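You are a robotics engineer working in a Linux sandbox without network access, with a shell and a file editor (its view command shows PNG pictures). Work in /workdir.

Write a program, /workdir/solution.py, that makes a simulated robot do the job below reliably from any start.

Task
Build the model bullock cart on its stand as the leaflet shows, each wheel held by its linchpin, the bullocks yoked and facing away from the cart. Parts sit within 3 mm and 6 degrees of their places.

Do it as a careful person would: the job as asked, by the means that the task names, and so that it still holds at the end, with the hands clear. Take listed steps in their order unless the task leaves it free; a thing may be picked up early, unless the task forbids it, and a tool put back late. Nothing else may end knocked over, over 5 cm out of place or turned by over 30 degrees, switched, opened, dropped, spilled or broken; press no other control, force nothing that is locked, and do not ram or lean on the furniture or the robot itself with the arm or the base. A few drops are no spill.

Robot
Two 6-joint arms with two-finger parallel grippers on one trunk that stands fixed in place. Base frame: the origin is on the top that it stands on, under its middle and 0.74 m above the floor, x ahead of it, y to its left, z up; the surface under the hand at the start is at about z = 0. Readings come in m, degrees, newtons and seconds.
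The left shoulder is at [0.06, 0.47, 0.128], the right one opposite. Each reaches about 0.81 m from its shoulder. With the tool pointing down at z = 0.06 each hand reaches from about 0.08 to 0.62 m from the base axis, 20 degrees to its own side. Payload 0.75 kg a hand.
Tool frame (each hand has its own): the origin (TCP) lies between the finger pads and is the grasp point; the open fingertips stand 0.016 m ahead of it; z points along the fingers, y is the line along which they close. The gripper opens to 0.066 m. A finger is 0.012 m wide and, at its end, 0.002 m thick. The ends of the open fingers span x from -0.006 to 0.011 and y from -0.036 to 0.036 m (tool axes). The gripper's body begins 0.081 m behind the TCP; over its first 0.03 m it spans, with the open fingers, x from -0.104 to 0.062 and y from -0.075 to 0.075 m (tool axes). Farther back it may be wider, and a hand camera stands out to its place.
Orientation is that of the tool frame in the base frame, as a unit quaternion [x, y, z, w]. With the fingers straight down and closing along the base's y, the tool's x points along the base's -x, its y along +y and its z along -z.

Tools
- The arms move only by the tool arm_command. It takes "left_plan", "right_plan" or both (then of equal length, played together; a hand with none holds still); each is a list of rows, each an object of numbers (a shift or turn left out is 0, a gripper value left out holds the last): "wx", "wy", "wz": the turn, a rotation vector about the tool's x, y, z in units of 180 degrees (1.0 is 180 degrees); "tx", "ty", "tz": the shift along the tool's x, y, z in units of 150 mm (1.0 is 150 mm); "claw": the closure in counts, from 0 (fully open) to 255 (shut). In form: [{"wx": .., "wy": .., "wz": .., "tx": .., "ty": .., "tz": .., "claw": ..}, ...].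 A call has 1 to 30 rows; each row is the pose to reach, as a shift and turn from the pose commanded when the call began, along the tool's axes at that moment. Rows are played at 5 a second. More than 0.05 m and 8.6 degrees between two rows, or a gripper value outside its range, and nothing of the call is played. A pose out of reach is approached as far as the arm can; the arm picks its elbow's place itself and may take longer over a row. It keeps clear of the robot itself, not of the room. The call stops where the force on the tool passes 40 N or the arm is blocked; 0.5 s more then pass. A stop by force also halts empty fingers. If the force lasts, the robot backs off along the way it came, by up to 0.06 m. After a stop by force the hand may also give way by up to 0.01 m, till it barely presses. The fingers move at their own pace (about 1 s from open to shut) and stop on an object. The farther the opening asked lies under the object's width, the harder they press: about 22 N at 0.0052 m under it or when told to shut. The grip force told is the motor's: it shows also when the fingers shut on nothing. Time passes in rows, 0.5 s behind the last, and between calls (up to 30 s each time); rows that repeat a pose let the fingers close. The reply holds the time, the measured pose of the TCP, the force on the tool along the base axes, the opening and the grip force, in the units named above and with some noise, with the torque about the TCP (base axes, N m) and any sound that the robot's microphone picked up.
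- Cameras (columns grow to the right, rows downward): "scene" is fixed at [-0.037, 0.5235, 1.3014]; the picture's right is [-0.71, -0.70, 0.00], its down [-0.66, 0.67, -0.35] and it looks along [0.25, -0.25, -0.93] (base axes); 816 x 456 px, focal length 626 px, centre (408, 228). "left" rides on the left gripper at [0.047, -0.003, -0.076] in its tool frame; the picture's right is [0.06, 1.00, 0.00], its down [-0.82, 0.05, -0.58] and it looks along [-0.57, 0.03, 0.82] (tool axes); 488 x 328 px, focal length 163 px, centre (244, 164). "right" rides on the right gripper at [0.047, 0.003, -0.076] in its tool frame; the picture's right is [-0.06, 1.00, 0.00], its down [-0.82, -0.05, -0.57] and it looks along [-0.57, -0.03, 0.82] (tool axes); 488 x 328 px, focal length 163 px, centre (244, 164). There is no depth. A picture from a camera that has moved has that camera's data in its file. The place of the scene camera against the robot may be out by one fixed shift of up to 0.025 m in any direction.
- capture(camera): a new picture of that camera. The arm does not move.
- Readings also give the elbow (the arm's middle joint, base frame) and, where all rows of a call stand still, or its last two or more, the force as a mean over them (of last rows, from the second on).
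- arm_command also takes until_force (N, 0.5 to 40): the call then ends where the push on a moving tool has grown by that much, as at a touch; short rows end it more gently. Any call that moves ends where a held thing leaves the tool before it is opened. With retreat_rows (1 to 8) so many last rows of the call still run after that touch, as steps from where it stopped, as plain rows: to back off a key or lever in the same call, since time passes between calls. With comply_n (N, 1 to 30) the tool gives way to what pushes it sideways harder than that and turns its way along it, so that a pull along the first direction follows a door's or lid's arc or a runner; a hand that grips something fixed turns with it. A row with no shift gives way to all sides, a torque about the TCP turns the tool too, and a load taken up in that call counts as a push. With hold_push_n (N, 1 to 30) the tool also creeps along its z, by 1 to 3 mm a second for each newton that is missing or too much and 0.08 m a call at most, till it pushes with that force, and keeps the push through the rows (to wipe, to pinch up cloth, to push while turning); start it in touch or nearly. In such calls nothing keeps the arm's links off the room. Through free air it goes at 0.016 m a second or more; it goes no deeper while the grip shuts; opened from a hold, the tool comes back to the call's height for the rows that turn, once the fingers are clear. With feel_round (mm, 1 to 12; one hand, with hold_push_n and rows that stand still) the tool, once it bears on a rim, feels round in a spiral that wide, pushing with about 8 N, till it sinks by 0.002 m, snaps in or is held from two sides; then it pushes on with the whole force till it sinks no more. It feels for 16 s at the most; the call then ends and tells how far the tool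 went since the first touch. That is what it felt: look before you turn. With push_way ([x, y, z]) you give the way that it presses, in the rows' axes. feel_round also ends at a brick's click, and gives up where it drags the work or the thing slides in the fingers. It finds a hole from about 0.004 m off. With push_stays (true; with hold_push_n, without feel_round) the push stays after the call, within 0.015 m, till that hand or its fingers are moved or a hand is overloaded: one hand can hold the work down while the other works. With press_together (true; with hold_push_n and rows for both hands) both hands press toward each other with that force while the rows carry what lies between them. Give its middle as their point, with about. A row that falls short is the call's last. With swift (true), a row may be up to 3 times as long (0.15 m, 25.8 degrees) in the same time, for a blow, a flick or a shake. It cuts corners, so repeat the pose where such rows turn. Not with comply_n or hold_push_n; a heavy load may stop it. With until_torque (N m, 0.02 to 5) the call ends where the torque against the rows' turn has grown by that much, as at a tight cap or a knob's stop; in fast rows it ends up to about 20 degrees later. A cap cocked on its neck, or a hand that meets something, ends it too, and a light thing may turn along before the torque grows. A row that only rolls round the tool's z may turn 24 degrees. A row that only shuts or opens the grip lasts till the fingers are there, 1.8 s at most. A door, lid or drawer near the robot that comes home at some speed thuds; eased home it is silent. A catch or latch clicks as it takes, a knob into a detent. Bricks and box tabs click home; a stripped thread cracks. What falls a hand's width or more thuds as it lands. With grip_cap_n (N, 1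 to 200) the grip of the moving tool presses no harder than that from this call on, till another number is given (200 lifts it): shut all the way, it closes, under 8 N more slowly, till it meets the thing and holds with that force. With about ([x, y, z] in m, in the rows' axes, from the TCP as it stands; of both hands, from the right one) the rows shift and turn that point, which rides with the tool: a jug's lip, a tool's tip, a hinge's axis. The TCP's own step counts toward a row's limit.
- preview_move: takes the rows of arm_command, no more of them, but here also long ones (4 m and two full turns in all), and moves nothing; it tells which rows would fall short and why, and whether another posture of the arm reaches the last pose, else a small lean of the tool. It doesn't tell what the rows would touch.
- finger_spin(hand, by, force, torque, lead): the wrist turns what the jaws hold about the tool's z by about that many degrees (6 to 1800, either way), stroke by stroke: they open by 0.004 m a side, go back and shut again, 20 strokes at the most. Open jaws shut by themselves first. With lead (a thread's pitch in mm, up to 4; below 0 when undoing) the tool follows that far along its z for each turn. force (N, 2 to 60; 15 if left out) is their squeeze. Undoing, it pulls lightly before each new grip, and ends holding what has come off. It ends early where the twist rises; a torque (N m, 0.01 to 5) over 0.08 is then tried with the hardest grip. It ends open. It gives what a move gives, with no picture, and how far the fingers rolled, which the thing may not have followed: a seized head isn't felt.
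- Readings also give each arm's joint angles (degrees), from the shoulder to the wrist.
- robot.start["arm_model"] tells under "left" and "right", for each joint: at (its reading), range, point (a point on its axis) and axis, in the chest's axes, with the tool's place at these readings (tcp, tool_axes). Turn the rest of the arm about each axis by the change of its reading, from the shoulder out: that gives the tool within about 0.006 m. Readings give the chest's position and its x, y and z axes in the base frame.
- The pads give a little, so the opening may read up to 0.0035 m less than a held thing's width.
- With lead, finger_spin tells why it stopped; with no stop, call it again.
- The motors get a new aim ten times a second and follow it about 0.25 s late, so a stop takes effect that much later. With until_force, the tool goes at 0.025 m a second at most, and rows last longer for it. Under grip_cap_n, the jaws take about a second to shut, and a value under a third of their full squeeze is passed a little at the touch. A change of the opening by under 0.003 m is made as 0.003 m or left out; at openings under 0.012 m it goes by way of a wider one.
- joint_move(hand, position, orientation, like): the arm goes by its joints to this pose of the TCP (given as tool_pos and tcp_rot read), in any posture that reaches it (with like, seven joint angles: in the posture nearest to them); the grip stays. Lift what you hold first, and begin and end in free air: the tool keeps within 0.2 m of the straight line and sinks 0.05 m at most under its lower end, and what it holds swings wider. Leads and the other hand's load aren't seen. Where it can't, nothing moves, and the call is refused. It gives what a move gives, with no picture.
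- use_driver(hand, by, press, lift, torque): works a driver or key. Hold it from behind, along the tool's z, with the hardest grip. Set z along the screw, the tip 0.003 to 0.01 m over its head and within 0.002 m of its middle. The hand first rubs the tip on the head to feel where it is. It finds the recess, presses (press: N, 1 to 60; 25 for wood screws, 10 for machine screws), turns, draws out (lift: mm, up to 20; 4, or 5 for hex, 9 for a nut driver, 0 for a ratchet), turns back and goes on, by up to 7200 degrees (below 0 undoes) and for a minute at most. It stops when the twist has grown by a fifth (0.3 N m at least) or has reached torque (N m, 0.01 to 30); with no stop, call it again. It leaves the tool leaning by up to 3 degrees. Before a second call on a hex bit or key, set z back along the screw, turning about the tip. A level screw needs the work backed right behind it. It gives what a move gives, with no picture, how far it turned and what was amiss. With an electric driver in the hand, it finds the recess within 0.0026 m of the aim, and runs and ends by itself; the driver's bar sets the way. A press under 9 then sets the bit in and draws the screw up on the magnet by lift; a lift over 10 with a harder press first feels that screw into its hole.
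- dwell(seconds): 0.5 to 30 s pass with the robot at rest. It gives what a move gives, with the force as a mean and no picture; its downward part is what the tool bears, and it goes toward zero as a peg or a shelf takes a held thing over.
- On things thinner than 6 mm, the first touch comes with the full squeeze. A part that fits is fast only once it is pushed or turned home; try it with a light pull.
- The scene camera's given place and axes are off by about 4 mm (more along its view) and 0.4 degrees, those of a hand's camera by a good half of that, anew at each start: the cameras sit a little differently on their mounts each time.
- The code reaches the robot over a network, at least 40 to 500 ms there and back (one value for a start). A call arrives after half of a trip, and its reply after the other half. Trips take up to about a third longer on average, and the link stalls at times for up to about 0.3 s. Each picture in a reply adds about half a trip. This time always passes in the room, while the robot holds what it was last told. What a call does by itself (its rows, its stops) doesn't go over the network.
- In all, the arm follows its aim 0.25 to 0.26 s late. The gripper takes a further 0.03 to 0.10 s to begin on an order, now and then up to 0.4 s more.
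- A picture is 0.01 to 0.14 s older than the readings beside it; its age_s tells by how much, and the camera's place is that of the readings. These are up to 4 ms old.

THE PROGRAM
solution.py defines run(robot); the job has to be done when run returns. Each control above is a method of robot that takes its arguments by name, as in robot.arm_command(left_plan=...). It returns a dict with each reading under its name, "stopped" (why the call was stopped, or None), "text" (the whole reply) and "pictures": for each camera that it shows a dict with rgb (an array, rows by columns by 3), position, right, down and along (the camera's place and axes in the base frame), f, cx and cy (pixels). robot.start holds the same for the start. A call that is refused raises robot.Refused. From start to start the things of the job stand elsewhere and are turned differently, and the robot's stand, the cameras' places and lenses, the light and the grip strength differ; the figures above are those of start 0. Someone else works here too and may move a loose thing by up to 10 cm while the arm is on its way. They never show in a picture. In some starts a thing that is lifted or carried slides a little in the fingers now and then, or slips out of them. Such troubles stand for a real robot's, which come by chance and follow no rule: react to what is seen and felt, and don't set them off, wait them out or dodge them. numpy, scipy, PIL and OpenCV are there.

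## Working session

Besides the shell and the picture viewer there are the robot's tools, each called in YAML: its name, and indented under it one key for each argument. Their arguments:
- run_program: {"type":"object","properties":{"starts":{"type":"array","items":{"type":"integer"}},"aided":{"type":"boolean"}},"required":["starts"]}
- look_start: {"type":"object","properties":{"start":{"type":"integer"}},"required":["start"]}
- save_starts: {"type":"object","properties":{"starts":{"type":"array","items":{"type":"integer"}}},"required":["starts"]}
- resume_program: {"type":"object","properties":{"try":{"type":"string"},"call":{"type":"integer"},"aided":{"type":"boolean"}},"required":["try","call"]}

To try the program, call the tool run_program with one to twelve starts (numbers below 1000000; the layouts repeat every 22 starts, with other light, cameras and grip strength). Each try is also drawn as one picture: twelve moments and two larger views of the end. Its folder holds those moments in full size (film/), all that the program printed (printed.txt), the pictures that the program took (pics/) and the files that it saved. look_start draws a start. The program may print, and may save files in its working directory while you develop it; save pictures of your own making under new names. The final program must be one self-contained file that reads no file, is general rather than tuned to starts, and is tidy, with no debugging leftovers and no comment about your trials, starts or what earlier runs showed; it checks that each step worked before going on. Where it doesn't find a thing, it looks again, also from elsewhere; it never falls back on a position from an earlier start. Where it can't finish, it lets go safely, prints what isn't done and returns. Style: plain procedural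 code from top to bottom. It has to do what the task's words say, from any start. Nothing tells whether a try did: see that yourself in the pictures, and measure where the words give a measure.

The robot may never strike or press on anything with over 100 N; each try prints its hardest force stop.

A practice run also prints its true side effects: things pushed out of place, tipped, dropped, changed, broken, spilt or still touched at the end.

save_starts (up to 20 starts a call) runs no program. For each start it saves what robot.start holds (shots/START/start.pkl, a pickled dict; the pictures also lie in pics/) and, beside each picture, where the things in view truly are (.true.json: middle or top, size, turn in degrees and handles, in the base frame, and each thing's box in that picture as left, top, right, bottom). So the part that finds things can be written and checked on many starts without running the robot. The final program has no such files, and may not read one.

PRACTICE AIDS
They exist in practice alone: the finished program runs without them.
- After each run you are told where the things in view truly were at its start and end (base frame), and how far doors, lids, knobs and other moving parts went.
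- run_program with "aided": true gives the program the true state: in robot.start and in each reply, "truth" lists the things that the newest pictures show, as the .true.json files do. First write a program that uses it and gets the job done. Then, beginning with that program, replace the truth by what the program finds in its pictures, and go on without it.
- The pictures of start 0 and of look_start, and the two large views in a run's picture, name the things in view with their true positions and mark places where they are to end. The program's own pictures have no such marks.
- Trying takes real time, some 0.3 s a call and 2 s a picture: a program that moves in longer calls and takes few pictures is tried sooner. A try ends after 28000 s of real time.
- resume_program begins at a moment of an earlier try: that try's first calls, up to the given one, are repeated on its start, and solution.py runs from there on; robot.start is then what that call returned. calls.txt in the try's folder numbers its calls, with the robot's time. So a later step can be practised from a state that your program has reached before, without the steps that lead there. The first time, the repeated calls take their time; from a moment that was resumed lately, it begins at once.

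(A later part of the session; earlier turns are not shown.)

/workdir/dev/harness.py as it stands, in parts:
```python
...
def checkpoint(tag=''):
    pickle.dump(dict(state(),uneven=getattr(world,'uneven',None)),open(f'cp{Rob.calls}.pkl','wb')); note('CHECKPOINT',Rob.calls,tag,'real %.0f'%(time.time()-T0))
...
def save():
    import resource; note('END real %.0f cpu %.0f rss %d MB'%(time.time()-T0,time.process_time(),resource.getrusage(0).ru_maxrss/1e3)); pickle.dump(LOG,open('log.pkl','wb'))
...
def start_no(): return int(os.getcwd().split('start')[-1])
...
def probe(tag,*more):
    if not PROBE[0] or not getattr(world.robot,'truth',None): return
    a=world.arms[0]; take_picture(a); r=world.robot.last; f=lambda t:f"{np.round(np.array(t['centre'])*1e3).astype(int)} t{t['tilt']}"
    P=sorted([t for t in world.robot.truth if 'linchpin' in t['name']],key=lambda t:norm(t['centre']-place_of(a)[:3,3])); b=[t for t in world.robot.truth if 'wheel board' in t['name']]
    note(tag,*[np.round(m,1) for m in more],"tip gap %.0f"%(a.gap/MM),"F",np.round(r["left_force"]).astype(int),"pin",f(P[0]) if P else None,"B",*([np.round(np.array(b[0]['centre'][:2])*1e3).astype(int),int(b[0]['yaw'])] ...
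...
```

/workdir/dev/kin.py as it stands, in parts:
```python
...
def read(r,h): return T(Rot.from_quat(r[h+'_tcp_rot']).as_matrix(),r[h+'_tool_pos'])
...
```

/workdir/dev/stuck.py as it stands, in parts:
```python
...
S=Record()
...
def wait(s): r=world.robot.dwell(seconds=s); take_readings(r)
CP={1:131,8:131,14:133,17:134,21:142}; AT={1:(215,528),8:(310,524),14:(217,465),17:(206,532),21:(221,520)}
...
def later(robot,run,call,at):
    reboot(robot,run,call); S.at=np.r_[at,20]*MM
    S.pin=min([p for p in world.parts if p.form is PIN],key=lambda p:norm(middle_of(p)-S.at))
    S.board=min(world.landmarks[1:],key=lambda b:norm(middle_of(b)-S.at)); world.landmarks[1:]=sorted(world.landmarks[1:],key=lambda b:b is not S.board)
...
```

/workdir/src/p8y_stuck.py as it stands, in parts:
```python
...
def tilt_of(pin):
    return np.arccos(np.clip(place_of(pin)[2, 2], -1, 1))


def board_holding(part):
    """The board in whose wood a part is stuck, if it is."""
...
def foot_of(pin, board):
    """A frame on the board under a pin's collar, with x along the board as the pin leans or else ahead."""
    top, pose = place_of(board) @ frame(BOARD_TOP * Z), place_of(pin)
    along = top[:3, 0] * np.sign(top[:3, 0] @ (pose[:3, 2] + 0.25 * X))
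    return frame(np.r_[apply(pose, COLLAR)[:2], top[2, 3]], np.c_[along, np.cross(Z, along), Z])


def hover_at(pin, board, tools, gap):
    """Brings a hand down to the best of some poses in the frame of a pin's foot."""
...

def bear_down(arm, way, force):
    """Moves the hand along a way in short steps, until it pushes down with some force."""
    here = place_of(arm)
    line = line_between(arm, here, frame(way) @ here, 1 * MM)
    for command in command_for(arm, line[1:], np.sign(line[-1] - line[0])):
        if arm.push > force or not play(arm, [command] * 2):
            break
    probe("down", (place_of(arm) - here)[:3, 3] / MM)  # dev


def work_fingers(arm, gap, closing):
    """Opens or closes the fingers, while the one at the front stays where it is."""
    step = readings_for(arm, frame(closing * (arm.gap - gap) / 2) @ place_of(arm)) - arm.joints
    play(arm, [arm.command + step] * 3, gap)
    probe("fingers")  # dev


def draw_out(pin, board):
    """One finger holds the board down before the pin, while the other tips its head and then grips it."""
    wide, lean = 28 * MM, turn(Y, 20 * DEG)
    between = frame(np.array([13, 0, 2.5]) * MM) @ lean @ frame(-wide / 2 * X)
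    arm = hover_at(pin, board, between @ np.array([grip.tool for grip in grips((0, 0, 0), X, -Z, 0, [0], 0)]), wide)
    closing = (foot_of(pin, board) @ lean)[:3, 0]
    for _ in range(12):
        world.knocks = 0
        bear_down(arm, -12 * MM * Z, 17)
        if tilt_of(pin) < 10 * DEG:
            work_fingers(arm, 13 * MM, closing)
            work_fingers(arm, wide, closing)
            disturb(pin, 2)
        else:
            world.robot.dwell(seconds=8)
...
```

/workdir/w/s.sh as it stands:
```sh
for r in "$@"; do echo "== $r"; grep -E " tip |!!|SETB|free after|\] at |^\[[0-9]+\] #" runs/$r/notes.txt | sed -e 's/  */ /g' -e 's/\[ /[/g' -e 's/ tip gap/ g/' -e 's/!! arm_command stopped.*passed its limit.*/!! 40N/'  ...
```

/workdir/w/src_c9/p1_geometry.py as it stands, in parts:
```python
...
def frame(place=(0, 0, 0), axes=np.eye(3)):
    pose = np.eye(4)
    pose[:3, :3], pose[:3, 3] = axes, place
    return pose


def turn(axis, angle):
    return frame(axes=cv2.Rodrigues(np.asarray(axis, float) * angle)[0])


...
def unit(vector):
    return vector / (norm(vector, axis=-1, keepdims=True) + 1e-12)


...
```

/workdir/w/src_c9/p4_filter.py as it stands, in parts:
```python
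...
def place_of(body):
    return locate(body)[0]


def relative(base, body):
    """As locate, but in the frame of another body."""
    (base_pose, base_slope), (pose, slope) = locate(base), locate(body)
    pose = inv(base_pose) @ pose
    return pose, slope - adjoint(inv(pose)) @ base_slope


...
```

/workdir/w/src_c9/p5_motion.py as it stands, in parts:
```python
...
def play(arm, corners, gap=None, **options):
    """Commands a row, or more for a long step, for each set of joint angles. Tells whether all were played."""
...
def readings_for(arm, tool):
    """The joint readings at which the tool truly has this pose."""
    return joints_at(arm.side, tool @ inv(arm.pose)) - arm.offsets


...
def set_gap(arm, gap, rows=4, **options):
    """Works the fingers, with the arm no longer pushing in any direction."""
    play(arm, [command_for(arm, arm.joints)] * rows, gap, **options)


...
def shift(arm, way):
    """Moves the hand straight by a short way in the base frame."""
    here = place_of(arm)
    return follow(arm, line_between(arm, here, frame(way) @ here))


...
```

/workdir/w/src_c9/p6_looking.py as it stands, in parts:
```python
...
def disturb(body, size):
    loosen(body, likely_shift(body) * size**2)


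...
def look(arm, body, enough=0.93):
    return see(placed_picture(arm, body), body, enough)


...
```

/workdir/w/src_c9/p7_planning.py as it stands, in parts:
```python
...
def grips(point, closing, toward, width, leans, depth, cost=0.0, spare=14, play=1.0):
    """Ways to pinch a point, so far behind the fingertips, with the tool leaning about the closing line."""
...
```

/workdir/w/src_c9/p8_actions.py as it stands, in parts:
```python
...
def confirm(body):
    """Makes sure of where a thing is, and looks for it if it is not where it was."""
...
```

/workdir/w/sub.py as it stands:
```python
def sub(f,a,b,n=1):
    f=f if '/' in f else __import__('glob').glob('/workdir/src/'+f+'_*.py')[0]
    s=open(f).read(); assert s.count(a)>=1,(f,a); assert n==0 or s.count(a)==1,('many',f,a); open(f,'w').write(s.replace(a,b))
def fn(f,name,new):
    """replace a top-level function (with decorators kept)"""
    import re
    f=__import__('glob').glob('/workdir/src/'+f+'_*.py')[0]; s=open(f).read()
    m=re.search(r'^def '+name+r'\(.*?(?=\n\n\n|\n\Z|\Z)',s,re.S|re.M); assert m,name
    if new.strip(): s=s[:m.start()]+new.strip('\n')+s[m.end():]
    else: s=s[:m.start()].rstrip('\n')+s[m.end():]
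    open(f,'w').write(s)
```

resume_program:
  try: "042_start14"
  call: 133
  aided: true

```text
start 14: the program crashed; ended at 280 s after 25 calls; force stops 1, the hardest at 40 N; side effects: cart board left is still touched; picture: runs/061_start14/film.png
truly, at the start (base frame, m): cart stand middle [0.327, 0.197, 0.04], turned -91.0 degrees; cart wheel middle [0.393, 0.521, 0.044], turned 1.0 degrees; brass linchpin middle [0.236, 0.608, 0.006], turned -137.0 degrees; cart side rail middle [0.403, -0.085, 0.026], turned -88.0 degrees; cart wheel middle [0.394, 0.446, 0.044], turned 1.0 degrees; brass linchpin middle [0.217, 0.465, 0.02], turned 97.0 degrees; cart side rail middle [0.406, -0.14, 0.026], turned -88.0 degrees; white toy bullock middle [0.384, 0.366, 0.047], turned -89.0 degrees; black toy bullock middle [0.401, -0.025, 0.047], turned -88.0 degrees; cart bed middle [0.333, 0.037, 0.035], turned -88.0 degrees; cart yoke middle [0.254, -0.096, 0.027], turned -88.0 degrees; green peg doll middle [0.254, 0.395, 0.025], turned -89.0 degrees; cart body board middle [0.332, -0.043, 0.011], turned -88.0 degrees; green cloth middle [0.388, -0.278, 0.024], its own corners [[0.388, -0.267, 0.001], [0.304, -0.326, 0.002], [0.439, -0.246, 0.033], [0.515, -0.295, 0.001]], 17% lying open; cart leaflet middle [0.61, 0.19, 0.133], turned -90.0 degrees; cart wheel board middle [0.334, 0.445, 0.007], turned -89.0 degrees
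truly, at the end (base frame, m): cart stand middle [0.327, 0.197, 0.04], turned -91.0 degrees; cart wheel middle [0.393, 0.241, 0.057], turned 178.0 degrees; brass linchpin middle [0.236, 0.608, 0.006], turned -137.0 degrees; cart side rail middle [0.403, -0.085, 0.026], turned -88.0 degrees; cart wheel middle [0.392, 0.152, 0.057], turned 179.0 degrees; brass linchpin middle [0.22, 0.465, 0.02], turned 97.0 degrees; cart side rail middle [0.406, -0.14, 0.026], turned -88.0 degrees; white toy bullock middle [0.386, 0.366, 0.047], turned -90.0 degrees; black toy bullock middle [0.401, -0.025, 0.047], turned -88.0 degrees; cart bed middle [0.333, 0.037, 0.035], turned -88.0 degrees; cart yoke middle [0.254, -0.096, 0.027], turned -88.0 degrees; green peg doll middle [0.256, 0.395, 0.025], turned -90.0 degrees; cart wheel board middle [0.336, 0.445, 0.007], turned -89.0 degrees; yellow plug middle [0.259, -0.434, 0.02], turned -90.0 degrees; yellow plug middle [0.259, -0.392, 0.02], turned -90.0 degrees; green plug middle [0.259, -0.476, 0.02], turned -90.0 degrees
Traceback (most recent call last):
  File "solution.py", line 4, in run
    try: trial(robot,rounds=1)
         ~~~~~^^^^^^^^^^^^^^^^
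  File "/workdir/dev/stuck.py", line 169, in trial
    checkpoint('stuck'); work_loose(pin,b)
                         ~~~~~~~~~~^^^^^^^
  File "/workdir/src/p8y_stuck.py", line 124, in work_loose
    (draw_out if tilt_of(pin) < 35 * DEG else press_flat)(pin, board)
    ~~~~~~~~~~~~~~~~~~~~~~~~~~~~~~~~~~~~~~~~~~~~~~~~~~~~~^^^^^^^^^^^^
  File "/workdir/src/p8y_stuck.py", line 91, in draw_out
    probe("hold", bool(seen), relative(board, pin)[0][:3, 3] / MM, tilt_of(pin) / DEG)  # dev
    ~~~~~^^^^^^^^^^^^^^^^^^^^^^^^^^^^^^^^^^^^^^^^^^^^^^^^^^^^^^^^^^^^^^^^^^^^^^^^^^^^^
  File "/workdir/dev/harness.py", line 145, in probe
    note(tag,*[np.round(m,1) for m in more],"tip gap %.0f"%(a.gap/MM),"F",np.round(r["left_force"]).astype(int),"pin",f(P[0]) if P else None,"B",*([np.round(np.array(b[0]['centre'][:2])*1e3).astype(int),int(b[0]['yaw'])] if b else []))
               ~~~~~~~~^^^^^
numpy._core._exceptions._UFuncOutputCastingError: Cannot cast ufunc 'multiply' output from dtype('float64') to dtype('bool') with casting rule 'same_kind'
```

```bash
cd /workdir; sh w/s.sh 061_start14
```

```text
== 061_start14
[137] # stuck [-115.73 21.75 0.45] 0.26
[145] # hover 0 [0.6 0.6] [-0.02 -0.37 0.02 0.08 0.16 0.2 ]
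[151] down [-0. 0.4 -2.2] g 27 F [-1 -1 20] pin [218 465 20] t0 B [334 445] -89
[152] !! 40N
[154] fingers g 16 F [-1 -1 2] pin [220 465 20] t2 B [336 445] -89
[156] fingers g 28 F [7 -1 -3] pin [220 465 20] t0 B [336 445] -89
```

```bash
cd /workdir; sed -i 's/\[np.round(m,1) for m in more\]/[np.round(m*1.,1) for m in more]/' dev/harness.py; cat >> dev/stuck.py <<'EOF'
def spread_(robot,s=1,d=13,lean=14):
    n=start_no(); later(robot,f'042_start{n}',CP[n],AT[n]); pin=S.pin; confirm(pin); board=board_holding(pin)
    L=turn(Y,lean*s*DEG); start=frame(np.array([d*s,0,3])*MM)@L
    arm=hover_at(pin,board,start@np.array([g.tool for g in grips((0,0,0),X,-Z,0,[0],0)]),1*MM)
    closing=(foot_of(pin,board)@L)[:3,0]*s
    bear_down(arm,-14*MM*Z,16)
    for gap in (4,7,10,13,16):
        work_fingers(arm,gap*MM,closing)
        if arm.push<12: bear_down(arm,-14*MM*Z,16)
    work_fingers(arm,8*MM,closing)
    bear_down(arm,-10*MM*Z,18); checkpoint('leaned')
    for _ in range(8):
        wait(8); disturb(pin,1.5); seen=look(arm,pin)
        probe("hold", bool(seen), relative(board, pin)[0][:3, 3] / MM, tilt_of(pin) / DEG)
    checkpoint('held')
    shift(arm,35*MM*Z); set_gap(arm,.03); probe('off'); checkpoint('end')
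EOF
cat > solution.py <<'EOF'
import sys; sys.path.insert(0,'/workdir/dev')
from stuck import *
def run(robot):
  try: spread_(robot)
  finally: save()
EOF
```

```text
(no output)
```

resume_program:
  try: "042_start14"
  call: 133
  aided: true

```text
start 14: the program ran to its end; ended at 367 s after 63 calls; force stops 0; side effects: none; picture: runs/062_start14/film.png
truly, at the start (base frame, m): cart stand middle [0.327, 0.197, 0.04], turned -91.0 degrees; cart wheel middle [0.393, 0.521, 0.044], turned 1.0 degrees; brass linchpin middle [0.236, 0.608, 0.006], turned -137.0 degrees; cart side rail middle [0.403, -0.085, 0.026], turned -88.0 degrees; cart wheel middle [0.394, 0.446, 0.044], turned 1.0 degrees; brass linchpin middle [0.217, 0.465, 0.02], turned 97.0 degrees; cart side rail middle [0.406, -0.14, 0.026], turned -88.0 degrees; white toy bullock middle [0.384, 0.366, 0.047], turned -89.0 degrees; black toy bullock middle [0.401, -0.025, 0.047], turned -88.0 degrees; cart bed middle [0.333, 0.037, 0.035], turned -88.0 degrees; cart yoke middle [0.254, -0.096, 0.027], turned -88.0 degrees; green peg doll middle [0.254, 0.395, 0.025], turned -89.0 degrees; cart body board middle [0.332, -0.043, 0.011], turned -88.0 degrees; green cloth middle [0.388, -0.278, 0.024], its own corners [[0.388, -0.267, 0.001], [0.304, -0.326, 0.002], [0.439, -0.246, 0.033], [0.515, -0.295, 0.001]], 17% lying open; cart leaflet middle [0.61, 0.19, 0.133], turned -90.0 degrees; cart wheel board middle [0.334, 0.445, 0.007], turned -89.0 degrees
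truly, at the end (base frame, m): cart stand middle [0.327, 0.197, 0.04], turned -91.0 degrees; cart wheel middle [0.393, 0.241, 0.057], turned 178.0 degrees; brass linchpin middle [0.236, 0.608, 0.006], turned -137.0 degrees; cart side rail middle [0.403, -0.085, 0.026], turned -88.0 degrees; cart wheel middle [0.392, 0.152, 0.057], turned 179.0 degrees; brass linchpin middle [0.208, 0.464, 0.02], turned 108.0 degrees; cart side rail middle [0.406, -0.14, 0.026], turned -88.0 degrees; white toy bullock middle [0.375, 0.366, 0.047], turned -89.0 degrees; black toy bullock middle [0.401, -0.025, 0.047], turned -88.0 degrees; cart bed middle [0.333, 0.037, 0.035], turned -88.0 degrees; cart yoke middle [0.254, -0.096, 0.027], turned -88.0 degrees; green peg doll middle [0.245, 0.394, 0.025], turned -89.0 degrees; cart wheel board middle [0.324, 0.445, 0.007], turned -89.0 degrees; yellow plug middle [0.259, -0.434, 0.02], turned -90.0 degrees; yellow plug middle [0.259, -0.392, 0.02], turned -90.0 degrees; green plug middle [0.259, -0.476, 0.02], turned -90.0 degrees
```

```bash
cd /workdir; sh w/s.sh 062_start14
```

```text
== 062_start14
[145] # hover 0 [0.62 0.63] [0.2 -0.12 0.45 -0.06 -0.17 -0.33]
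[151] down [-0. 0. -2.1] g 0 F [2 -1 17] pin [218 465 20] t0 B [334 445] -89
[153] fingers g 2 F [0 -1 20] pin [217 465 20] t1 B [333 445] -89
[155] fingers g 6 F [4 -1 17] pin [216 465 20] t2 B [332 445] -89
[157] fingers g 9 F [6 1 14] pin [213 465 20] t2 B [330 445] -89
[159] fingers g 13 F [3 -1 15] pin [210 465 20] t2 B [327 445] -89
[161] fingers g 15 F [2 0 12] pin [208 464 20] t2 B [325 445] -89
[164] down [-0.1 -0.3 -0.1] g 15 F [-6 -2 19] pin [208 464 20] t0 B [324 445] -89
[166] fingers g 6 F [-6 -1 16] pin [208 464 20] t1 B [324 445] -89
[169] down [0.1 0. 0. ] g 6 F [-5 -1 19] pin [208 464 20] t0 B [324 445] -89
[172] hold 1.00 [-114.8 20.4 3.6] 0.80 g 6 F [-5 0 19] pin [208 464 20] t0 B [324 445] -89
[175] hold 1.00 [-115. 20.8 3.3] 1.60 g 6 F [-4 -1 19] pin [208 464 20] t0 B [324 445] -89
[178] hold 1.00 [-115.3 20.3 3.1] 1.20 g 6 F [-4 0 19] pin [208 464 20] t0 B [324 445] -89
[181] hold 1.00 [-115.4 20.3 2.8] 1.20 g 6 F [-4 0 19] pin [208 464 20] t1 B [324 445] -89
[184] hold 1.00 [-115.8 20. 2.4] 1.20 g 6 F [-4 -1 19] pin [208 464 20] t0 B [324 445] -89
[187] hold 1.00 [-116. 19.8 2.1] 1.10 g 6 F [-3 0 19] pin [208 464 20] t1 B [324 445] -89
[190] hold 1.00 [-116. 20. 2.] 1.40 g 6 F [-4 -1 19] pin [208 464 20] t1 B [324 445] -89
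[193] hold 1.00 [-116.1 19.7 1.6] 1.10 g 6 F [-3 -1 19] pin [208 464 20] t1 B [324 445] -89
[196] off g 30 F [-3 -1 1] pin [208 464 20] t0 B [324 445] -89
```

```bash
cd /workdir; cat >> dev/stuck.py <<'EOF'
def wrench(robot,d=9,lean=25,wide=28*MM):
    n=start_no(); later(robot,f'042_start{n}',CP[n],AT[n]); pin=S.pin; confirm(pin); board=board_holding(pin)
    L=turn(Y,lean*DEG); start=frame(np.array([d,0,2.5])*MM)@L@frame(-wide/2*X)
    arm=hover_at(pin,board,start@np.array([g.tool for g in grips((0,0,0),X,-Z,0,[0],0)]),wide)
    F=foot_of(pin,board); checkpoint('hover')
    set_gap(arm,18*MM); shift(arm,-3*MM*Z); probe('near')
    for k in range(3):
        play(arm,[arm.command]*3,0); probe('shut')
    checkpoint('shut')
    set_gap(arm,wide); probe('open'); bear_down(arm,-10*MM*Z,18)
    for _ in range(6):
        wait(8); disturb(pin,1.5); seen=look(arm,pin)
        probe("hold", bool(seen), relative(board, pin)[0][:3, 3] / MM, tilt_of(pin) / DEG)
    checkpoint('held')
    shift(arm,35*MM*Z); set_gap(arm,.03); probe('off'); checkpoint('end')
EOF
sed -i 's/spread_(robot)/wrench(robot)/' solution.py
```

```text
(no output)
```

resume_program:
  try: "042_start14"
  call: 133
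  aided: true

```text
start 14: the program ran to its end; ended at 347 s after 52 calls; force stops 1, the hardest at 40 N; side effects: none; picture: runs/063_start14/film.png
truly, at the start (base frame, m): cart stand middle [0.327, 0.197, 0.04], turned -91.0 degrees; cart wheel middle [0.393, 0.521, 0.044], turned 1.0 degrees; brass linchpin middle [0.236, 0.608, 0.006], turned -137.0 degrees; cart side rail middle [0.403, -0.085, 0.026], turned -88.0 degrees; cart wheel middle [0.394, 0.446, 0.044], turned 1.0 degrees; brass linchpin middle [0.217, 0.465, 0.02], turned 97.0 degrees; cart side rail middle [0.406, -0.14, 0.026], turned -88.0 degrees; white toy bullock middle [0.384, 0.366, 0.047], turned -89.0 degrees; black toy bullock middle [0.401, -0.025, 0.047], turned -88.0 degrees; cart bed middle [0.333, 0.037, 0.035], turned -88.0 degrees; cart yoke middle [0.254, -0.096, 0.027], turned -88.0 degrees; green peg doll middle [0.254, 0.395, 0.025], turned -89.0 degrees; cart body board middle [0.332, -0.043, 0.011], turned -88.0 degrees; green cloth middle [0.388, -0.278, 0.024], its own corners [[0.388, -0.267, 0.001], [0.304, -0.326, 0.002], [0.439, -0.246, 0.033], [0.515, -0.295, 0.001]], 17% lying open; cart leaflet middle [0.61, 0.19, 0.133], turned -90.0 degrees; cart wheel board middle [0.334, 0.445, 0.007], turned -89.0 degrees
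truly, at the end (base frame, m): cart stand middle [0.327, 0.197, 0.04], turned -91.0 degrees; cart wheel middle [0.393, 0.241, 0.057], turned 178.0 degrees; brass linchpin middle [0.236, 0.608, 0.006], turned -137.0 degrees; cart side rail middle [0.403, -0.085, 0.026], turned -88.0 degrees; cart wheel middle [0.392, 0.152, 0.057], turned 179.0 degrees; brass linchpin middle [0.213, 0.449, 0.02], turned 88.0 degrees; cart side rail middle [0.406, -0.14, 0.026], turned -88.0 degrees; white toy bullock middle [0.39, 0.359, 0.047], turned -86.0 degrees; black toy bullock middle [0.401, -0.025, 0.047], turned -88.0 degrees; cart bed middle [0.333, 0.037, 0.035], turned -88.0 degrees; cart yoke middle [0.254, -0.096, 0.027], turned -88.0 degrees; cart wheel board middle [0.334, 0.436, 0.007], turned -86.0 degrees; yellow plug middle [0.259, -0.434, 0.02], turned -90.0 degrees; yellow plug middle [0.259, -0.392, 0.02], turned -90.0 degrees; green plug middle [0.259, -0.476, 0.02], turned -90.0 degrees; green plug middle [0.259, -0.518, 0.02], turned -90.0 degrees
```

```bash
cd /workdir; sh w/s.sh 063_start14
```

```text
== 063_start14
[146] # hover 0 [0.64 0.64] [0.39 0.38 0.98 -0.04 0.04 0.04]
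[149] near g 18 F [1 -1 11] pin [218 465 20] t1 B [334 445] -89
[150] !! 40N
[152] shut g 12 F [-1 1 1] pin [217 460 19] t10 B [333 442] -88
[153] !! arm_command stopped in row 2 (left hand): the held thing left the tool; the commanded pose is now the measured one t
[155] shut g 0 F [2 -1 -2] pin [217 449 20] t13 B [334 436] -86
[157] shut g 0 F [2 -1 -1] pin [216 449 20] t15 B [334 436] -86
[159] open g 26 F [-7 -1 10] pin [214 449 20] t1 B [334 436] -86
[164] down [0. -0. -0.1] g 27 F [-1 -1 19] pin [214 449 20] t0 B [334 436] -86
[167] hold 1.00 [-118. 20.7 5.1] 1.30 g 26 F [-1 2 21] pin [214 449 20] t1 B [334 436] -86
[170] hold 1.00 [-119. 19.6 3. ] 1.10 g 26 F [-1 0 21] pin [213 449 20] t0 B [334 436] -86
[173] hold 1.00 [-119.8 19. 1.9] 1.30 g 26 F [-1 0 21] pin [213 449 20] t0 B [334 436] -86
[176] hold 1.00 [-120.2 18.9 1.2] 0.60 g 26 F [-1 0 20] pin [213 449 20] t0 B [334 436] -86
[179] hold 1.00 [-120.3 19. 0.9] 0.70 g 26 F [0 1 21] pin [213 449 20] t1 B [334 436] -86
[182] hold 1.00 [-120.8 19. 0.8] 1.00 g 26 F [0 0 21] pin [213 449 20] t1 B [334 436] -86
[185] off g 31 F [2 0 -4] pin [213 449 20] t0 B [334 436] -86
```

```bash
cd /workdir; python3 - <<'EOF'
s=open('dev/stuck.py').read()
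s=s.replace("""    bear_down(arm,-14*MM*Z,16)
    for gap in (4,7,10,13,16):
        work_fingers(arm,gap*MM,closing)
        if arm.push<12: bear_down(arm,-14*MM*Z,16)""","""    bear_down(arm,-18*MM*Z,28)
    for gap in (4,8,12,16,20):
        work_fingers(arm,gap*MM,closing)
        if arm.push<26: bear_down(arm,-18*MM*Z,28)""").replace("""    for _ in range(8):
        wait(8); disturb(pin,1.5); seen=look(arm,pin)
        probe("hold", bool(seen), relative(board, pin)[0][:3, 3] / MM, tilt_of(pin) / DEG)
    checkpoint('held')
    shift(arm,35*MM*Z); set_gap(arm,.03)""","""    for _ in range(6):
        wait(8); probe("hold")
    checkpoint('held')
    shift(arm,35*MM*Z); set_gap(arm,.03)""")
open('dev/stuck.py','w').write(s)
import sys; sys.path.insert(0,'w')
from sub import *
fn('p8y','bear_down','''def bear_down(arm, way, force):
    """Moves the hand on along a way in short steps, until it pushes down with some force."""
    step = readings_for(arm, frame(unit(way) * MM) @ place_of(arm)) - arm.joints
    for _ in range(round(norm(way) / MM)):
        if arm.push > force or not play(arm, [arm.command + step] * 2):
            break
    probe("down")  # dev
''')
EOF
sed -i 's/wrench(robot)/spread_(robot)/' solution.py
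```

```text
(no output)
```

resume_program:
  try: "042_start14"
  call: 133
  aided: true

```text
start 14: the program ran to its end; ended at 380 s after 86 calls; force stops 4, the hardest at 52 N; side effects: none; picture: runs/064_start14/film.png
truly, at the start (base frame, m): cart stand middle [0.327, 0.197, 0.04], turned -91.0 degrees; cart wheel middle [0.393, 0.521, 0.044], turned 1.0 degrees; brass linchpin middle [0.236, 0.608, 0.006], turned -137.0 degrees; cart side rail middle [0.403, -0.085, 0.026], turned -88.0 degrees; cart wheel middle [0.394, 0.446, 0.044], turned 1.0 degrees; brass linchpin middle [0.217, 0.465, 0.02], turned 97.0 degrees; cart side rail middle [0.406, -0.14, 0.026], turned -88.0 degrees; white toy bullock middle [0.384, 0.366, 0.047], turned -89.0 degrees; black toy bullock middle [0.401, -0.025, 0.047], turned -88.0 degrees; cart bed middle [0.333, 0.037, 0.035], turned -88.0 degrees; cart yoke middle [0.254, -0.096, 0.027], turned -88.0 degrees; green peg doll middle [0.254, 0.395, 0.025], turned -89.0 degrees; cart body board middle [0.332, -0.043, 0.011], turned -88.0 degrees; green cloth middle [0.388, -0.278, 0.024], its own corners [[0.388, -0.267, 0.001], [0.304, -0.326, 0.002], [0.439, -0.246, 0.033], [0.515, -0.295, 0.001]], 17% lying open; cart leaflet middle [0.61, 0.19, 0.133], turned -90.0 degrees; cart wheel board middle [0.334, 0.445, 0.007], turned -89.0 degrees
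truly, at the end (base frame, m): cart stand middle [0.327, 0.197, 0.04], turned -91.0 degrees; cart wheel middle [0.393, 0.241, 0.057], turned 178.0 degrees; brass linchpin middle [0.236, 0.608, 0.006], turned -137.0 degrees; cart side rail middle [0.403, -0.085, 0.026], turned -88.0 degrees; cart wheel middle [0.392, 0.152, 0.057], turned 179.0 degrees; brass linchpin middle [0.213, 0.464, 0.02], turned 107.0 degrees; cart side rail middle [0.406, -0.14, 0.026], turned -88.0 degrees; white toy bullock middle [0.381, 0.366, 0.047], turned -89.0 degrees; black toy bullock middle [0.401, -0.025, 0.047], turned -88.0 degrees; cart bed middle [0.333, 0.037, 0.035], turned -88.0 degrees; cart yoke middle [0.254, -0.096, 0.027], turned -88.0 degrees; green peg doll middle [0.251, 0.393, 0.025], turned -89.0 degrees; cart wheel board middle [0.33, 0.445, 0.007], turned -89.0 degrees; yellow plug middle [0.259, -0.434, 0.02], turned -90.0 degrees; yellow plug middle [0.259, -0.392, 0.02], turned -90.0 degrees; green plug middle [0.259, -0.476, 0.02], turned -90.0 degrees
```

```bash
cd /workdir; sh w/s.sh 064_start14
```

```text
== 064_start14
[145] # hover 0 [0.62 0.63] [0.38 -0.08 0.09 0.03 0.11 0.13]
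[153] down g 0 F [-4 1 28] pin [218 465 20] t2 B [334 445] -89
[155] fingers g 2 F [0 0 31] pin [217 465 20] t1 B [334 445] -89
[156] !! 40N
[158] fingers g 7 F [-4 0 0] pin [216 465 20] t1 B [332 445] -89
[166] down g 4 F [-8 0 30] pin [216 465 20] t1 B [332 445] -89
[167] !! 40N
[169] fingers g 7 F [-2 0 -3] pin [215 465 20] t1 B [332 445] -89
[177] down g 5 F [-9 0 30] pin [215 465 20] t0 B [332 445] -89
[178] !! 40N
[180] fingers g 7 F [1 -1 -1] pin [214 465 20] t2 B [331 445] -89
[189] down g 6 F [-8 0 28] pin [214 465 20] t1 B [331 445] -89
[190] !! 40N
[192] fingers g 8 F [2 0 -1] pin [213 464 20] t2 B [330 445] -89
[201] down g 6 F [-5 -1 29] pin [213 464 20] t0 B [330 445] -89
[203] fingers g 6 F [-2 0 30] pin [213 464 20] t0 B [330 445] -89
[204] down g 6 F [-2 0 30] pin [213 464 20] t0 B [330 445] -89
[206] hold g 6 F [-4 1 30] pin [213 464 20] t0 B [330 445] -89
[208] hold g 6 F [-4 0 30] pin [213 464 20] t0 B [330 445] -89
[210] hold g 6 F [-5 0 30] pin [213 464 20] t1 B [330 445] -89
[212] hold g 6 F [-4 1 30] pin [213 464 20] t0 B [330 445] -89
[214] hold g 6 F [-5 1 30] pin [213 464 20] t0 B [330 445] -89
[216] hold g 6 F [-4 0 30] pin [213 464 20] t0 B [330 445] -89
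[219] off g 30 F [-2 -1 1] pin [213 464 20] t0 B [330 445] -89
```

```bash
cd /workdir; sed -i 's/spread_(robot)/trial(robot,rounds=2)/' solution.py; sed -i 's/for _ in range(12):/for _ in range(8):/' src/p8y_stuck.py
```

```text
(no output)
```

resume_program:
  try: "042_start17"
  call: 134
  aided: true

```text
start 17: the program ran to its end; ended at 399 s after 70 calls; force stops 1, the hardest at 40 N; side effects: none; picture: runs/065_start17/film.png
truly, at the start (base frame, m): cart stand middle [0.333, 0.206, 0.04], turned -90.0 degrees; cart wheel middle [0.374, 0.514, 0.044], turned -3.0 degrees; brass linchpin middle [0.206, 0.532, 0.02], turned -178.0 degrees; cart side rail middle [0.4, -0.084, 0.026], turned -93.0 degrees; cart wheel middle [0.369, 0.44, 0.044], turned -3.0 degrees; brass linchpin middle [0.245, 0.397, 0.02], turned 134.0 degrees; cart side rail middle [0.396, -0.139, 0.026], turned -93.0 degrees; white toy bullock middle [0.354, 0.36, 0.047], turned -93.0 degrees; black toy bullock middle [0.402, -0.024, 0.047], turned -93.0 degrees; cart bed middle [0.341, 0.045, 0.035], turned -93.0 degrees; cart yoke middle [0.25, -0.08, 0.027], turned -93.0 degrees; green peg doll middle [0.363, 0.65, 0.021], turned -80.0 degrees; cart body board middle [0.332, -0.035, 0.011], turned -93.0 degrees; green cloth middle [0.388, -0.278, 0.024], its own corners [[0.387, -0.268, 0.001], [0.304, -0.326, 0.002], [0.439, -0.246, 0.033], [0.515, -0.295, 0.001]], 17% lying open; cart leaflet middle [0.603, 0.252, 0.133], turned -89.0 degrees; cart wheel board middle [0.309, 0.444, 0.007], turned -94.0 degrees
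truly, at the end (base frame, m): cart stand middle [0.333, 0.206, 0.04], turned -90.0 degrees; cart wheel middle [0.398, 0.162, 0.057], turned -180.0 degrees; brass linchpin middle [0.178, 0.49, 0.02], turned 38.0 degrees; cart side rail middle [0.4, -0.084, 0.026], turned -93.0 degrees; cart wheel middle [0.398, 0.251, 0.057], turned -3.0 degrees; brass linchpin middle [0.246, 0.396, 0.02], turned 134.0 degrees; cart side rail middle [0.396, -0.139, 0.026], turned -93.0 degrees; white toy bullock middle [0.354, 0.36, 0.047], turned -93.0 degrees; black toy bullock middle [0.402, -0.024, 0.047], turned -93.0 degrees; cart bed middle [0.341, 0.045, 0.035], turned -93.0 degrees; cart yoke middle [0.25, -0.08, 0.027], turned -93.0 degrees; cart wheel board middle [0.309, 0.443, 0.007], turned -94.0 degrees; yellow plug middle [0.259, -0.434, 0.02], turned -90.0 degrees; yellow plug middle [0.259, -0.392, 0.02], turned -90.0 degrees; green plug middle [0.259, -0.476, 0.02], turned -90.0 degrees; white plug middle [0.259, 0.704, 0.02], turned -90.0 degrees
[204] free after 1 [177.41 488.25  19.62] 91.24
```

resume_program:
  try: "042_start21"
  call: 142
  aided: true

```text
start 21: the program ran to its end; ended at 491 s after 212 calls; force stops 8, the hardest at 47 N; side effects: none; picture: runs/066_start21/film.png
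truly, at the start (base frame, m): cart stand middle [0.306, 0.183, 0.04], turned -90.0 degrees; cart wheel middle [0.405, 0.525, 0.044], turned 0.0 degrees; brass linchpin middle [0.221, 0.52, 0.02], turned 51.0 degrees; cart side rail middle [0.377, -0.121, 0.026], turned -92.0 degrees; cart wheel middle [0.405, 0.45, 0.044], turned 0.0 degrees; brass linchpin middle [0.193, 0.476, 0.006], turned -12.0 degrees; cart side rail middle [0.374, -0.176, 0.026], turned -92.0 degrees; white toy bullock middle [0.394, 0.37, 0.047], turned -90.0 degrees; black toy bullock middle [0.378, -0.062, 0.047], turned -92.0 degrees; cart bed middle [0.316, 0.006, 0.035], turned -92.0 degrees; cart yoke middle [0.227, -0.12, 0.027], turned -92.0 degrees; green peg doll middle [0.251, 0.627, 0.021], turned -111.0 degrees; cart body board middle [0.309, -0.074, 0.011], turned -92.0 degrees; green cloth middle [0.388, -0.278, 0.024], its own corners [[0.388, -0.267, 0.001], [0.304, -0.326, 0.002], [0.439, -0.246, 0.033], [0.515, -0.295, 0.001]], 17% lying open; cart leaflet middle [0.605, 0.209, 0.133], turned -90.0 degrees; yellow plug middle [0.259, -0.392, 0.02], turned -90.0 degrees
truly, at the end (base frame, m): cart stand middle [0.308, 0.18, 0.04], turned -91.0 degrees; cart wheel middle [0.374, 0.223, 0.057], turned 179.0 degrees; brass linchpin middle [0.216, 0.502, 0.02], turned 54.0 degrees; cart side rail middle [0.377, -0.121, 0.026], turned -92.0 degrees; cart wheel middle [0.372, 0.135, 0.057], turned 179.0 degrees; brass linchpin middle [0.193, 0.476, 0.006], turned -12.0 degrees; cart side rail middle [0.374, -0.176, 0.026], turned -92.0 degrees; white toy bullock middle [0.399, 0.361, 0.047], turned -87.0 degrees; black toy bullock middle [0.378, -0.062, 0.047], turned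 -92.0 degrees; cart bed middle [0.316, 0.006, 0.035], turned -92.0 degrees; cart yoke middle [0.227, -0.12, 0.027], turned -92.0 degrees; green peg doll middle [0.251, 0.627, 0.021], turned -111.0 degrees; cart wheel board middle [0.345, 0.439, 0.007], turned -87.0 degrees; yellow plug middle [0.259, -0.434, 0.02], turned -90.0 degrees; yellow plug middle [0.259, -0.392, 0.02], turned -90.0 degrees; green plug middle [0.259, -0.476, 0.02], turned -90.0 degrees
```

resume_program:
  try: "042_start1"
  call: 131
  aided: true

```text
start 1: the program ran to its end; ended at 236 s after 2 calls; force stops 0; side effects: none; picture: runs/067_start1/film.png
truly, at the start (base frame, m): cart stand middle [0.306, 0.19, 0.04], turned -95.0 degrees; cart wheel middle [0.405, 0.525, 0.044], turned 0.0 degrees; brass linchpin middle [0.215, 0.528, 0.023], turned -164.0 degrees; cart side rail middle [0.396, -0.107, 0.026], turned -94.0 degrees; cart wheel middle [0.405, 0.45, 0.044], turned 0.0 degrees; brass linchpin middle [0.194, 0.403, 0.006], turned -180.0 degrees; cart side rail middle [0.392, -0.162, 0.026], turned -94.0 degrees; white toy bullock middle [0.394, 0.37, 0.047], turned -90.0 degrees; black toy bullock middle [0.399, -0.047, 0.047], turned -94.0 degrees; cart bed middle [0.339, 0.022, 0.035], turned -94.0 degrees; cart yoke middle [0.246, -0.102, 0.027], turned -94.0 degrees; green peg doll middle [0.219, 0.594, 0.021], turned -124.0 degrees; cart body board middle [0.329, -0.057, 0.011], turned -94.0 degrees; green cloth middle [0.388, -0.278, 0.024], its own corners [[0.388, -0.267, 0.001], [0.304, -0.326, 0.002], [0.439, -0.246, 0.033], [0.515, -0.295, 0.001]], 17% lying open; cart leaflet middle [0.603, 0.222, 0.133], turned -92.0 degrees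; cart wheel board middle [0.345, 0.45, 0.007], turned -90.0 degrees
truly, at the end (base frame, m): cart stand middle [0.306, 0.19, 0.04], turned -95.0 degrees; cart wheel middle [0.375, 0.228, 0.057], turned 175.0 degrees; brass linchpin middle [0.215, 0.528, 0.022], turned -164.0 degrees; cart side rail middle [0.396, -0.107, 0.026], turned -94.0 degrees; cart wheel middle [0.367, 0.139, 0.057], turned -5.0 degrees; brass linchpin middle [0.194, 0.403, 0.006], turned -180.0 degrees; cart side rail middle [0.392, -0.162, 0.026], turned -94.0 degrees; white toy bullock middle [0.394, 0.37, 0.047], turned -90.0 degrees; black toy bullock middle [0.399, -0.047, 0.047], turned -94.0 degrees; cart bed middle [0.339, 0.022, 0.035], turned -94.0 degrees; cart yoke middle [0.246, -0.102, 0.027], turned -94.0 degrees; green peg doll middle [0.219, 0.594, 0.021], turned -124.0 degrees; cart wheel board middle [0.345, 0.45, 0.007], turned -90.0 degrees; white plug middle [0.259, 0.704, 0.02], turned -90.0 degrees; yellow plug middle [0.259, -0.434, 0.02], turned -90.0 degrees; yellow plug middle [0.259, -0.392, 0.02], turned -90.0 degrees
[133] free after 0 [215.28 525.83  42.76] 179.03
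```

```bash
cd /workdir; sh w/s.sh 065_start17 066_start21 067_start1
```

```text
== 065_start17
[139] # stuck [-108.55 80.96 1.99] 0.25
[146] # hover 1 [0.58 0.57] [-0.2 -0.39 -0.03 -0.24 -0.2 0.03]
[151] down g 27 F [0 -1 22] pin [206 532 20] t0 B [309 443] -94
[152] !! 40N
[154] fingers g 13 F [3 1 0] pin [209 532 20] t16 B [311 443] -94
[156] fingers g 28 F [8 1 -1] pin [210 532 21] t16 B [311 443] -94
[158] hold 1.00 [-111.7 80.9 2.1] 14.20 g 28 F [8 1 -1] pin [210 532 21] t16 B [311 443] -94
[164] down g 26 F [1 -1 18] pin [210 532 23] t15 B [311 443] -94
[167] hold 1.00 [-110.9 81.5 6. ] 13.60 g 26 F [0 -2 18] pin [211 531 26] t14 B [311 443] -94
[168] down g 26 F [0 -2 18] pin [211 531 27] t14 B [311 443] -94
[171] hold 1.00 [-108.9 81.1 8.6] 10.80 g 26 F [0 -3 18] pin [212 530 29] t11 B [311 443] -94
[172] down g 26 F [0 -3 18] pin [212 531 29] t11 B [311 443] -94
[175] hold 1.00 [-107.1 81.1 9.6] 8.60 g 26 F [-1 -1 18] pin [213 531 29] t8 B [311 443] -94
[176] down g 26 F [-1 -1 18] pin [213 531 29] t8 B [311 443] -94
[178] fingers g 10 F [-6 -2 21] pin [211 531 28] t11 B [309 443] -93
[180] fingers g 26 F [0 -2 16] pin [211 531 28] t11 B [309 443] -93
[182] hold 1.00 [-106.7 81.9 10. ] 11.30 g 26 F [0 -2 16] pin [212 531 29] t11 B [309 443] -93
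[184] down g 26 F [0 0 20] pin [212 531 29] t9 B [309 443] -93
[187] hold 0.00 [-106.3 81.9 10. ] 11.30 g 26 F [-2 -2 21] pin [178 490 20] t90 B [309 443] -93
[188] down g 26 F [-2 -2 21] pin [178 490 20] t90 B [309 443] -93
[191] hold 0.00 [-106.4 81.9 10. ] 11.30 g 26 F [-2 -2 21] pin [178 490 20] t90 B [309 443] -94
[192] down g 26 F [-2 -2 21] pin [178 490 20] t90 B [309 443] -94
[195] hold 0.00 [-106.4 82. 10. ] 11.30 g 26 F [-4 -2 20] pin [178 490 20] t90 B [309 443] -94
[197] off g 28 F [0 0 -7] pin [178 490 20] t90 B [309 443] -94
[202] found [177.3 488.3 19.2] 90.00 g 28 F [0 0 5] pin [178 490 20] t90 B [309 443] -94
[204] free after 1 [177.41 488.25 19.62] 91.24
== 066_start21
[144] # stuck [-123.92 69.79 1.18] 0.05
[152] # hover 1 [0.52 0.52] [0.15 0.46 -0.88 -0.01 0.07 -0.01]
[157] down g 27 F [0 -2 20] pin [221 520 20] t0 B [345 450] -90
[158] !! 40N
[160] fingers g 13 F [1 1 -1] pin [223 521 20] t6 B [346 450] -90
[162] fingers g 28 F [8 2 2] pin [223 522 20] t1 B [346 450] -90
[164] hold 1.00 [-123.3 69.4 1.2] 1.50 g 28 F [8 2 2] pin [223 521 20] t0 B [346 450] -90
[170] down g 27 F [1 -1 22] pin [223 522 20] t1 B [346 450] -90
[171] !! 40N
[173] fingers g 13 F [3 0 3] pin [223 522 20] t1 B [346 451] -90
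[175] fingers g 29 F [10 2 2] pin [223 522 20] t1 B [346 450] -90
[177] hold 1.00 [-124.1 69.6 1.1] 1.00 g 29 F [10 2 2] pin [223 522 20] t0 B [346 450] -90
[183] down g 27 F [3 -1 21] pin [223 522 20] t1 B [346 450] -90
[185] fingers g 13 F [-5 -3 21] pin [224 522 20] t7 B [346 450] -90
[187] fingers g 26 F [2 -1 20] pin [223 522 20] t1 B [346 450] -90
[189] hold 1.00 [-123.8 70.5 0.5] 0.60 g 26 F [2 -1 20] pin [223 522 20] t0 B [346 450] -90
[190] down g 26 F [2 -1 20] pin [223 522 20] t1 B [346 450] -90
[192] fingers g 13 F [-10 -2 24] pin [222 521 20] t2 B [345 451] -90
[194] fingers g 28 F [7 2 -1] pin [222 521 20] t0 B [346 450] -90
[196] hold 1.00 [-124. 69.6 0.9] 1.50 g 28 F [7 2 -1] pin [222 521 20] t1 B [346 450] -90
[202] down g 26 F [0 -1 21] pin [222 521 20] t1 B [346 450] -90
[203] !! 40N
[205] fingers g 11 F [-1 -1 2] pin [221 517 20] t12 B [344 448] -90
[207] fingers g 28 F [7 2 1] pin [219 510 20] t2 B [345 444] -88
[209] hold 1.00 [-125. 69.8 0.6] 1.10 g 28 F [7 2 1] pin [219 510 20] t1 B [345 444] -88
[216] down g 26 F [2 -2 22] pin [219 510 20] t0 B [345 444] -88
[217] !! 40N
[219] fingers g 24 F [1 0 6] pin [219 510 20] t0 B [345 444] -88
[221] fingers g 27 F [4 1 6] pin [219 510 20] t0 B [345 444] -88
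[223] hold 1.00 [-124.9 69.7 1.2] 0.60 g 27 F [4 1 6] pin [219 511 20] t1 B [345 444] -88
[227] down g 26 F [0 -1 18] pin [219 511 20] t1 B [345 444] -88
[229] fingers g 13 F [-8 -1 16] pin [219 510 20] t0 B [345 444] -88
[231] fingers g 27 F [0 1 13] pin [219 510 20] t1 B [345 444] -88
[233] hold 1.00 [-124.3 69.8 1.3] 0.50 g 27 F [0 1 13] pin [219 510 20] t0 B [345 444] -88
[235] down g 27 F [-2 -2 19] pin [219 510 20] t0 B [345 444] -88
[237] fingers g 11 F [-8 -2 19] pin [219 510 19] t0 B [345 444] -88
[239] fingers g 26 F [-1 -2 20] pin [219 510 20] t0 B [345 444] -88
[241] hold 1.00 [-124.5 69.6 0.9] 0.40 g 26 F [-1 -2 20] pin [219 510 20] t0 B [345 444] -88
[243] off g 28 F [1 0 -6] pin [219 510 20] t0 B [345 444] -88
[248] found [227.6 507.4 22.8] 0.90 g 28 F [0 2 4] pin [219 510 20] t0 B [345 444] -88
[250] # stuck [-123.75 68.55 2.93] 0.85
[258] # hover 1 [0.53 0.53] [0.09 -0.64 0.14 -0.04 -0.01 -0.08]
[262] down g 27 F [1 0 20] pin [219 510 20] t0 B [345 444] -88
[263] !! 40N
[265] fingers g 12 F [2 1 -1] pin [222 510 20] t9 B [348 442] -89
[267] fingers g 28 F [9 1 2] pin [221 508 20] t0 B [348 441] -88
[269] hold 1.00 [-125.5 69.6 0.9] 0.80 g 28 F [9 1 2] pin [221 508 20] t0 B [348 441] -88
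[276] down g 27 F [2 -2 22] pin [221 508 20] t0 B [348 441] -88
[278] fingers g 13 F [-8 -2 24] pin [221 508 20] t2 B [348 441] -88
[280] fingers g 28 F [8 1 -2] pin [221 507 20] t1 B [348 440] -88
[282] hold 1.00 [-124.9 69.7 0.8] 1.20 g 28 F [8 1 -2] pin [221 507 20] t0 B [348 440] -88
[289] down g 27 F [2 -2 21] pin [221 507 20] t0 B [348 440] -88
[290] !! 40N
[292] fingers g 13 F [-1 1 1] pin [220 504 20] t1 B [348 439] -88
[294] fingers g 28 F [9 2 -2] pin [220 504 20] t0 B [348 439] -88
[296] hold 1.00 [-125.2 69.9 1.1] 0.70 g 28 F [9 2 -2] pin [220 504 20] t0 B [348 439] -88
[302] down g 26 F [1 -1 22] pin [220 504 20] t0 B [348 439] -88
[303] !! 40N
[305] fingers g 13 F [0 3 -2] pin [219 504 20] t1 B [348 439] -87
[307] fingers g 28 F [8 1 -2] pin [219 504 20] t1 B [348 439] -88
[309] hold 1.00 [-125.4 69.7 0.9] 1.40 g 28 F [8 1 -2] pin [219 504 20] t0 B [348 439] -88
[314] down g 26 F [1 -1 17] pin [219 504 20] t1 B [348 439] -88
[315] !! 40N
[317] fingers g 13 F [-4 -2 2] pin [218 504 20] t0 B [347 440] -87
[319] fingers g 28 F [8 0 1] pin [218 504 20] t0 B [347 440] -87
[321] hold 1.00 [-125.3 69.6 1.2] 0.50 g 28 F [8 0 1] pin [218 504 20] t0 B [347 440] -87
[326] down g 27 F [5 -1 17] pin [218 504 20] t0 B [347 440] -87
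[328] fingers g 12 F [-8 -2 20] pin [217 504 20] t1 B [346 440] -87
[330] fingers g 26 F [-1 -2 18] pin [217 504 20] t0 B [346 440] -87
[332] hold 1.00 [-125.3 69.7 1. ] 0.20 g 26 F [-1 -2 18] pin [217 504 20] t0 B [346 440] -87
[333] down g 26 F [-1 -2 18] pin [217 504 20] t0 B [346 440] -87
[335] fingers g 11 F [-9 -2 20] pin [217 503 20] t1 B [346 440] -87
[337] fingers g 27 F [1 -1 16] pin [217 503 20] t0 B [346 440] -87
[339] hold 1.00 [-125. 69.7 0.7] 1.00 g 27 F [1 -1 16] pin [217 503 20] t1 B [346 440] -87
[341] down g 26 F [0 0 19] pin [217 503 20] t0 B [346 440] -87
[343] fingers g 11 F [-4 -2 19] pin [216 503 19] t0 B [345 440] -87
[345] fingers g 26 F [1 0 14] pin [216 503 20] t1 B [345 440] -87
[347] hold 1.00 [-124.9 69.5 0.5] 1.80 g 26 F [1 0 14] pin [216 503 20] t0 B [345 440] -87
[349] off g 28 F [0 2 -6] pin [216 502 20] t0 B [345 439] -87
[354] found [224.5 499. 21.4] 0.20 g 28 F [8 1 2] pin [216 502 20] t0 B [345 439] -87
== 067_start1
[133] free after 0 [215.28 525.83 42.76] 179.03
```

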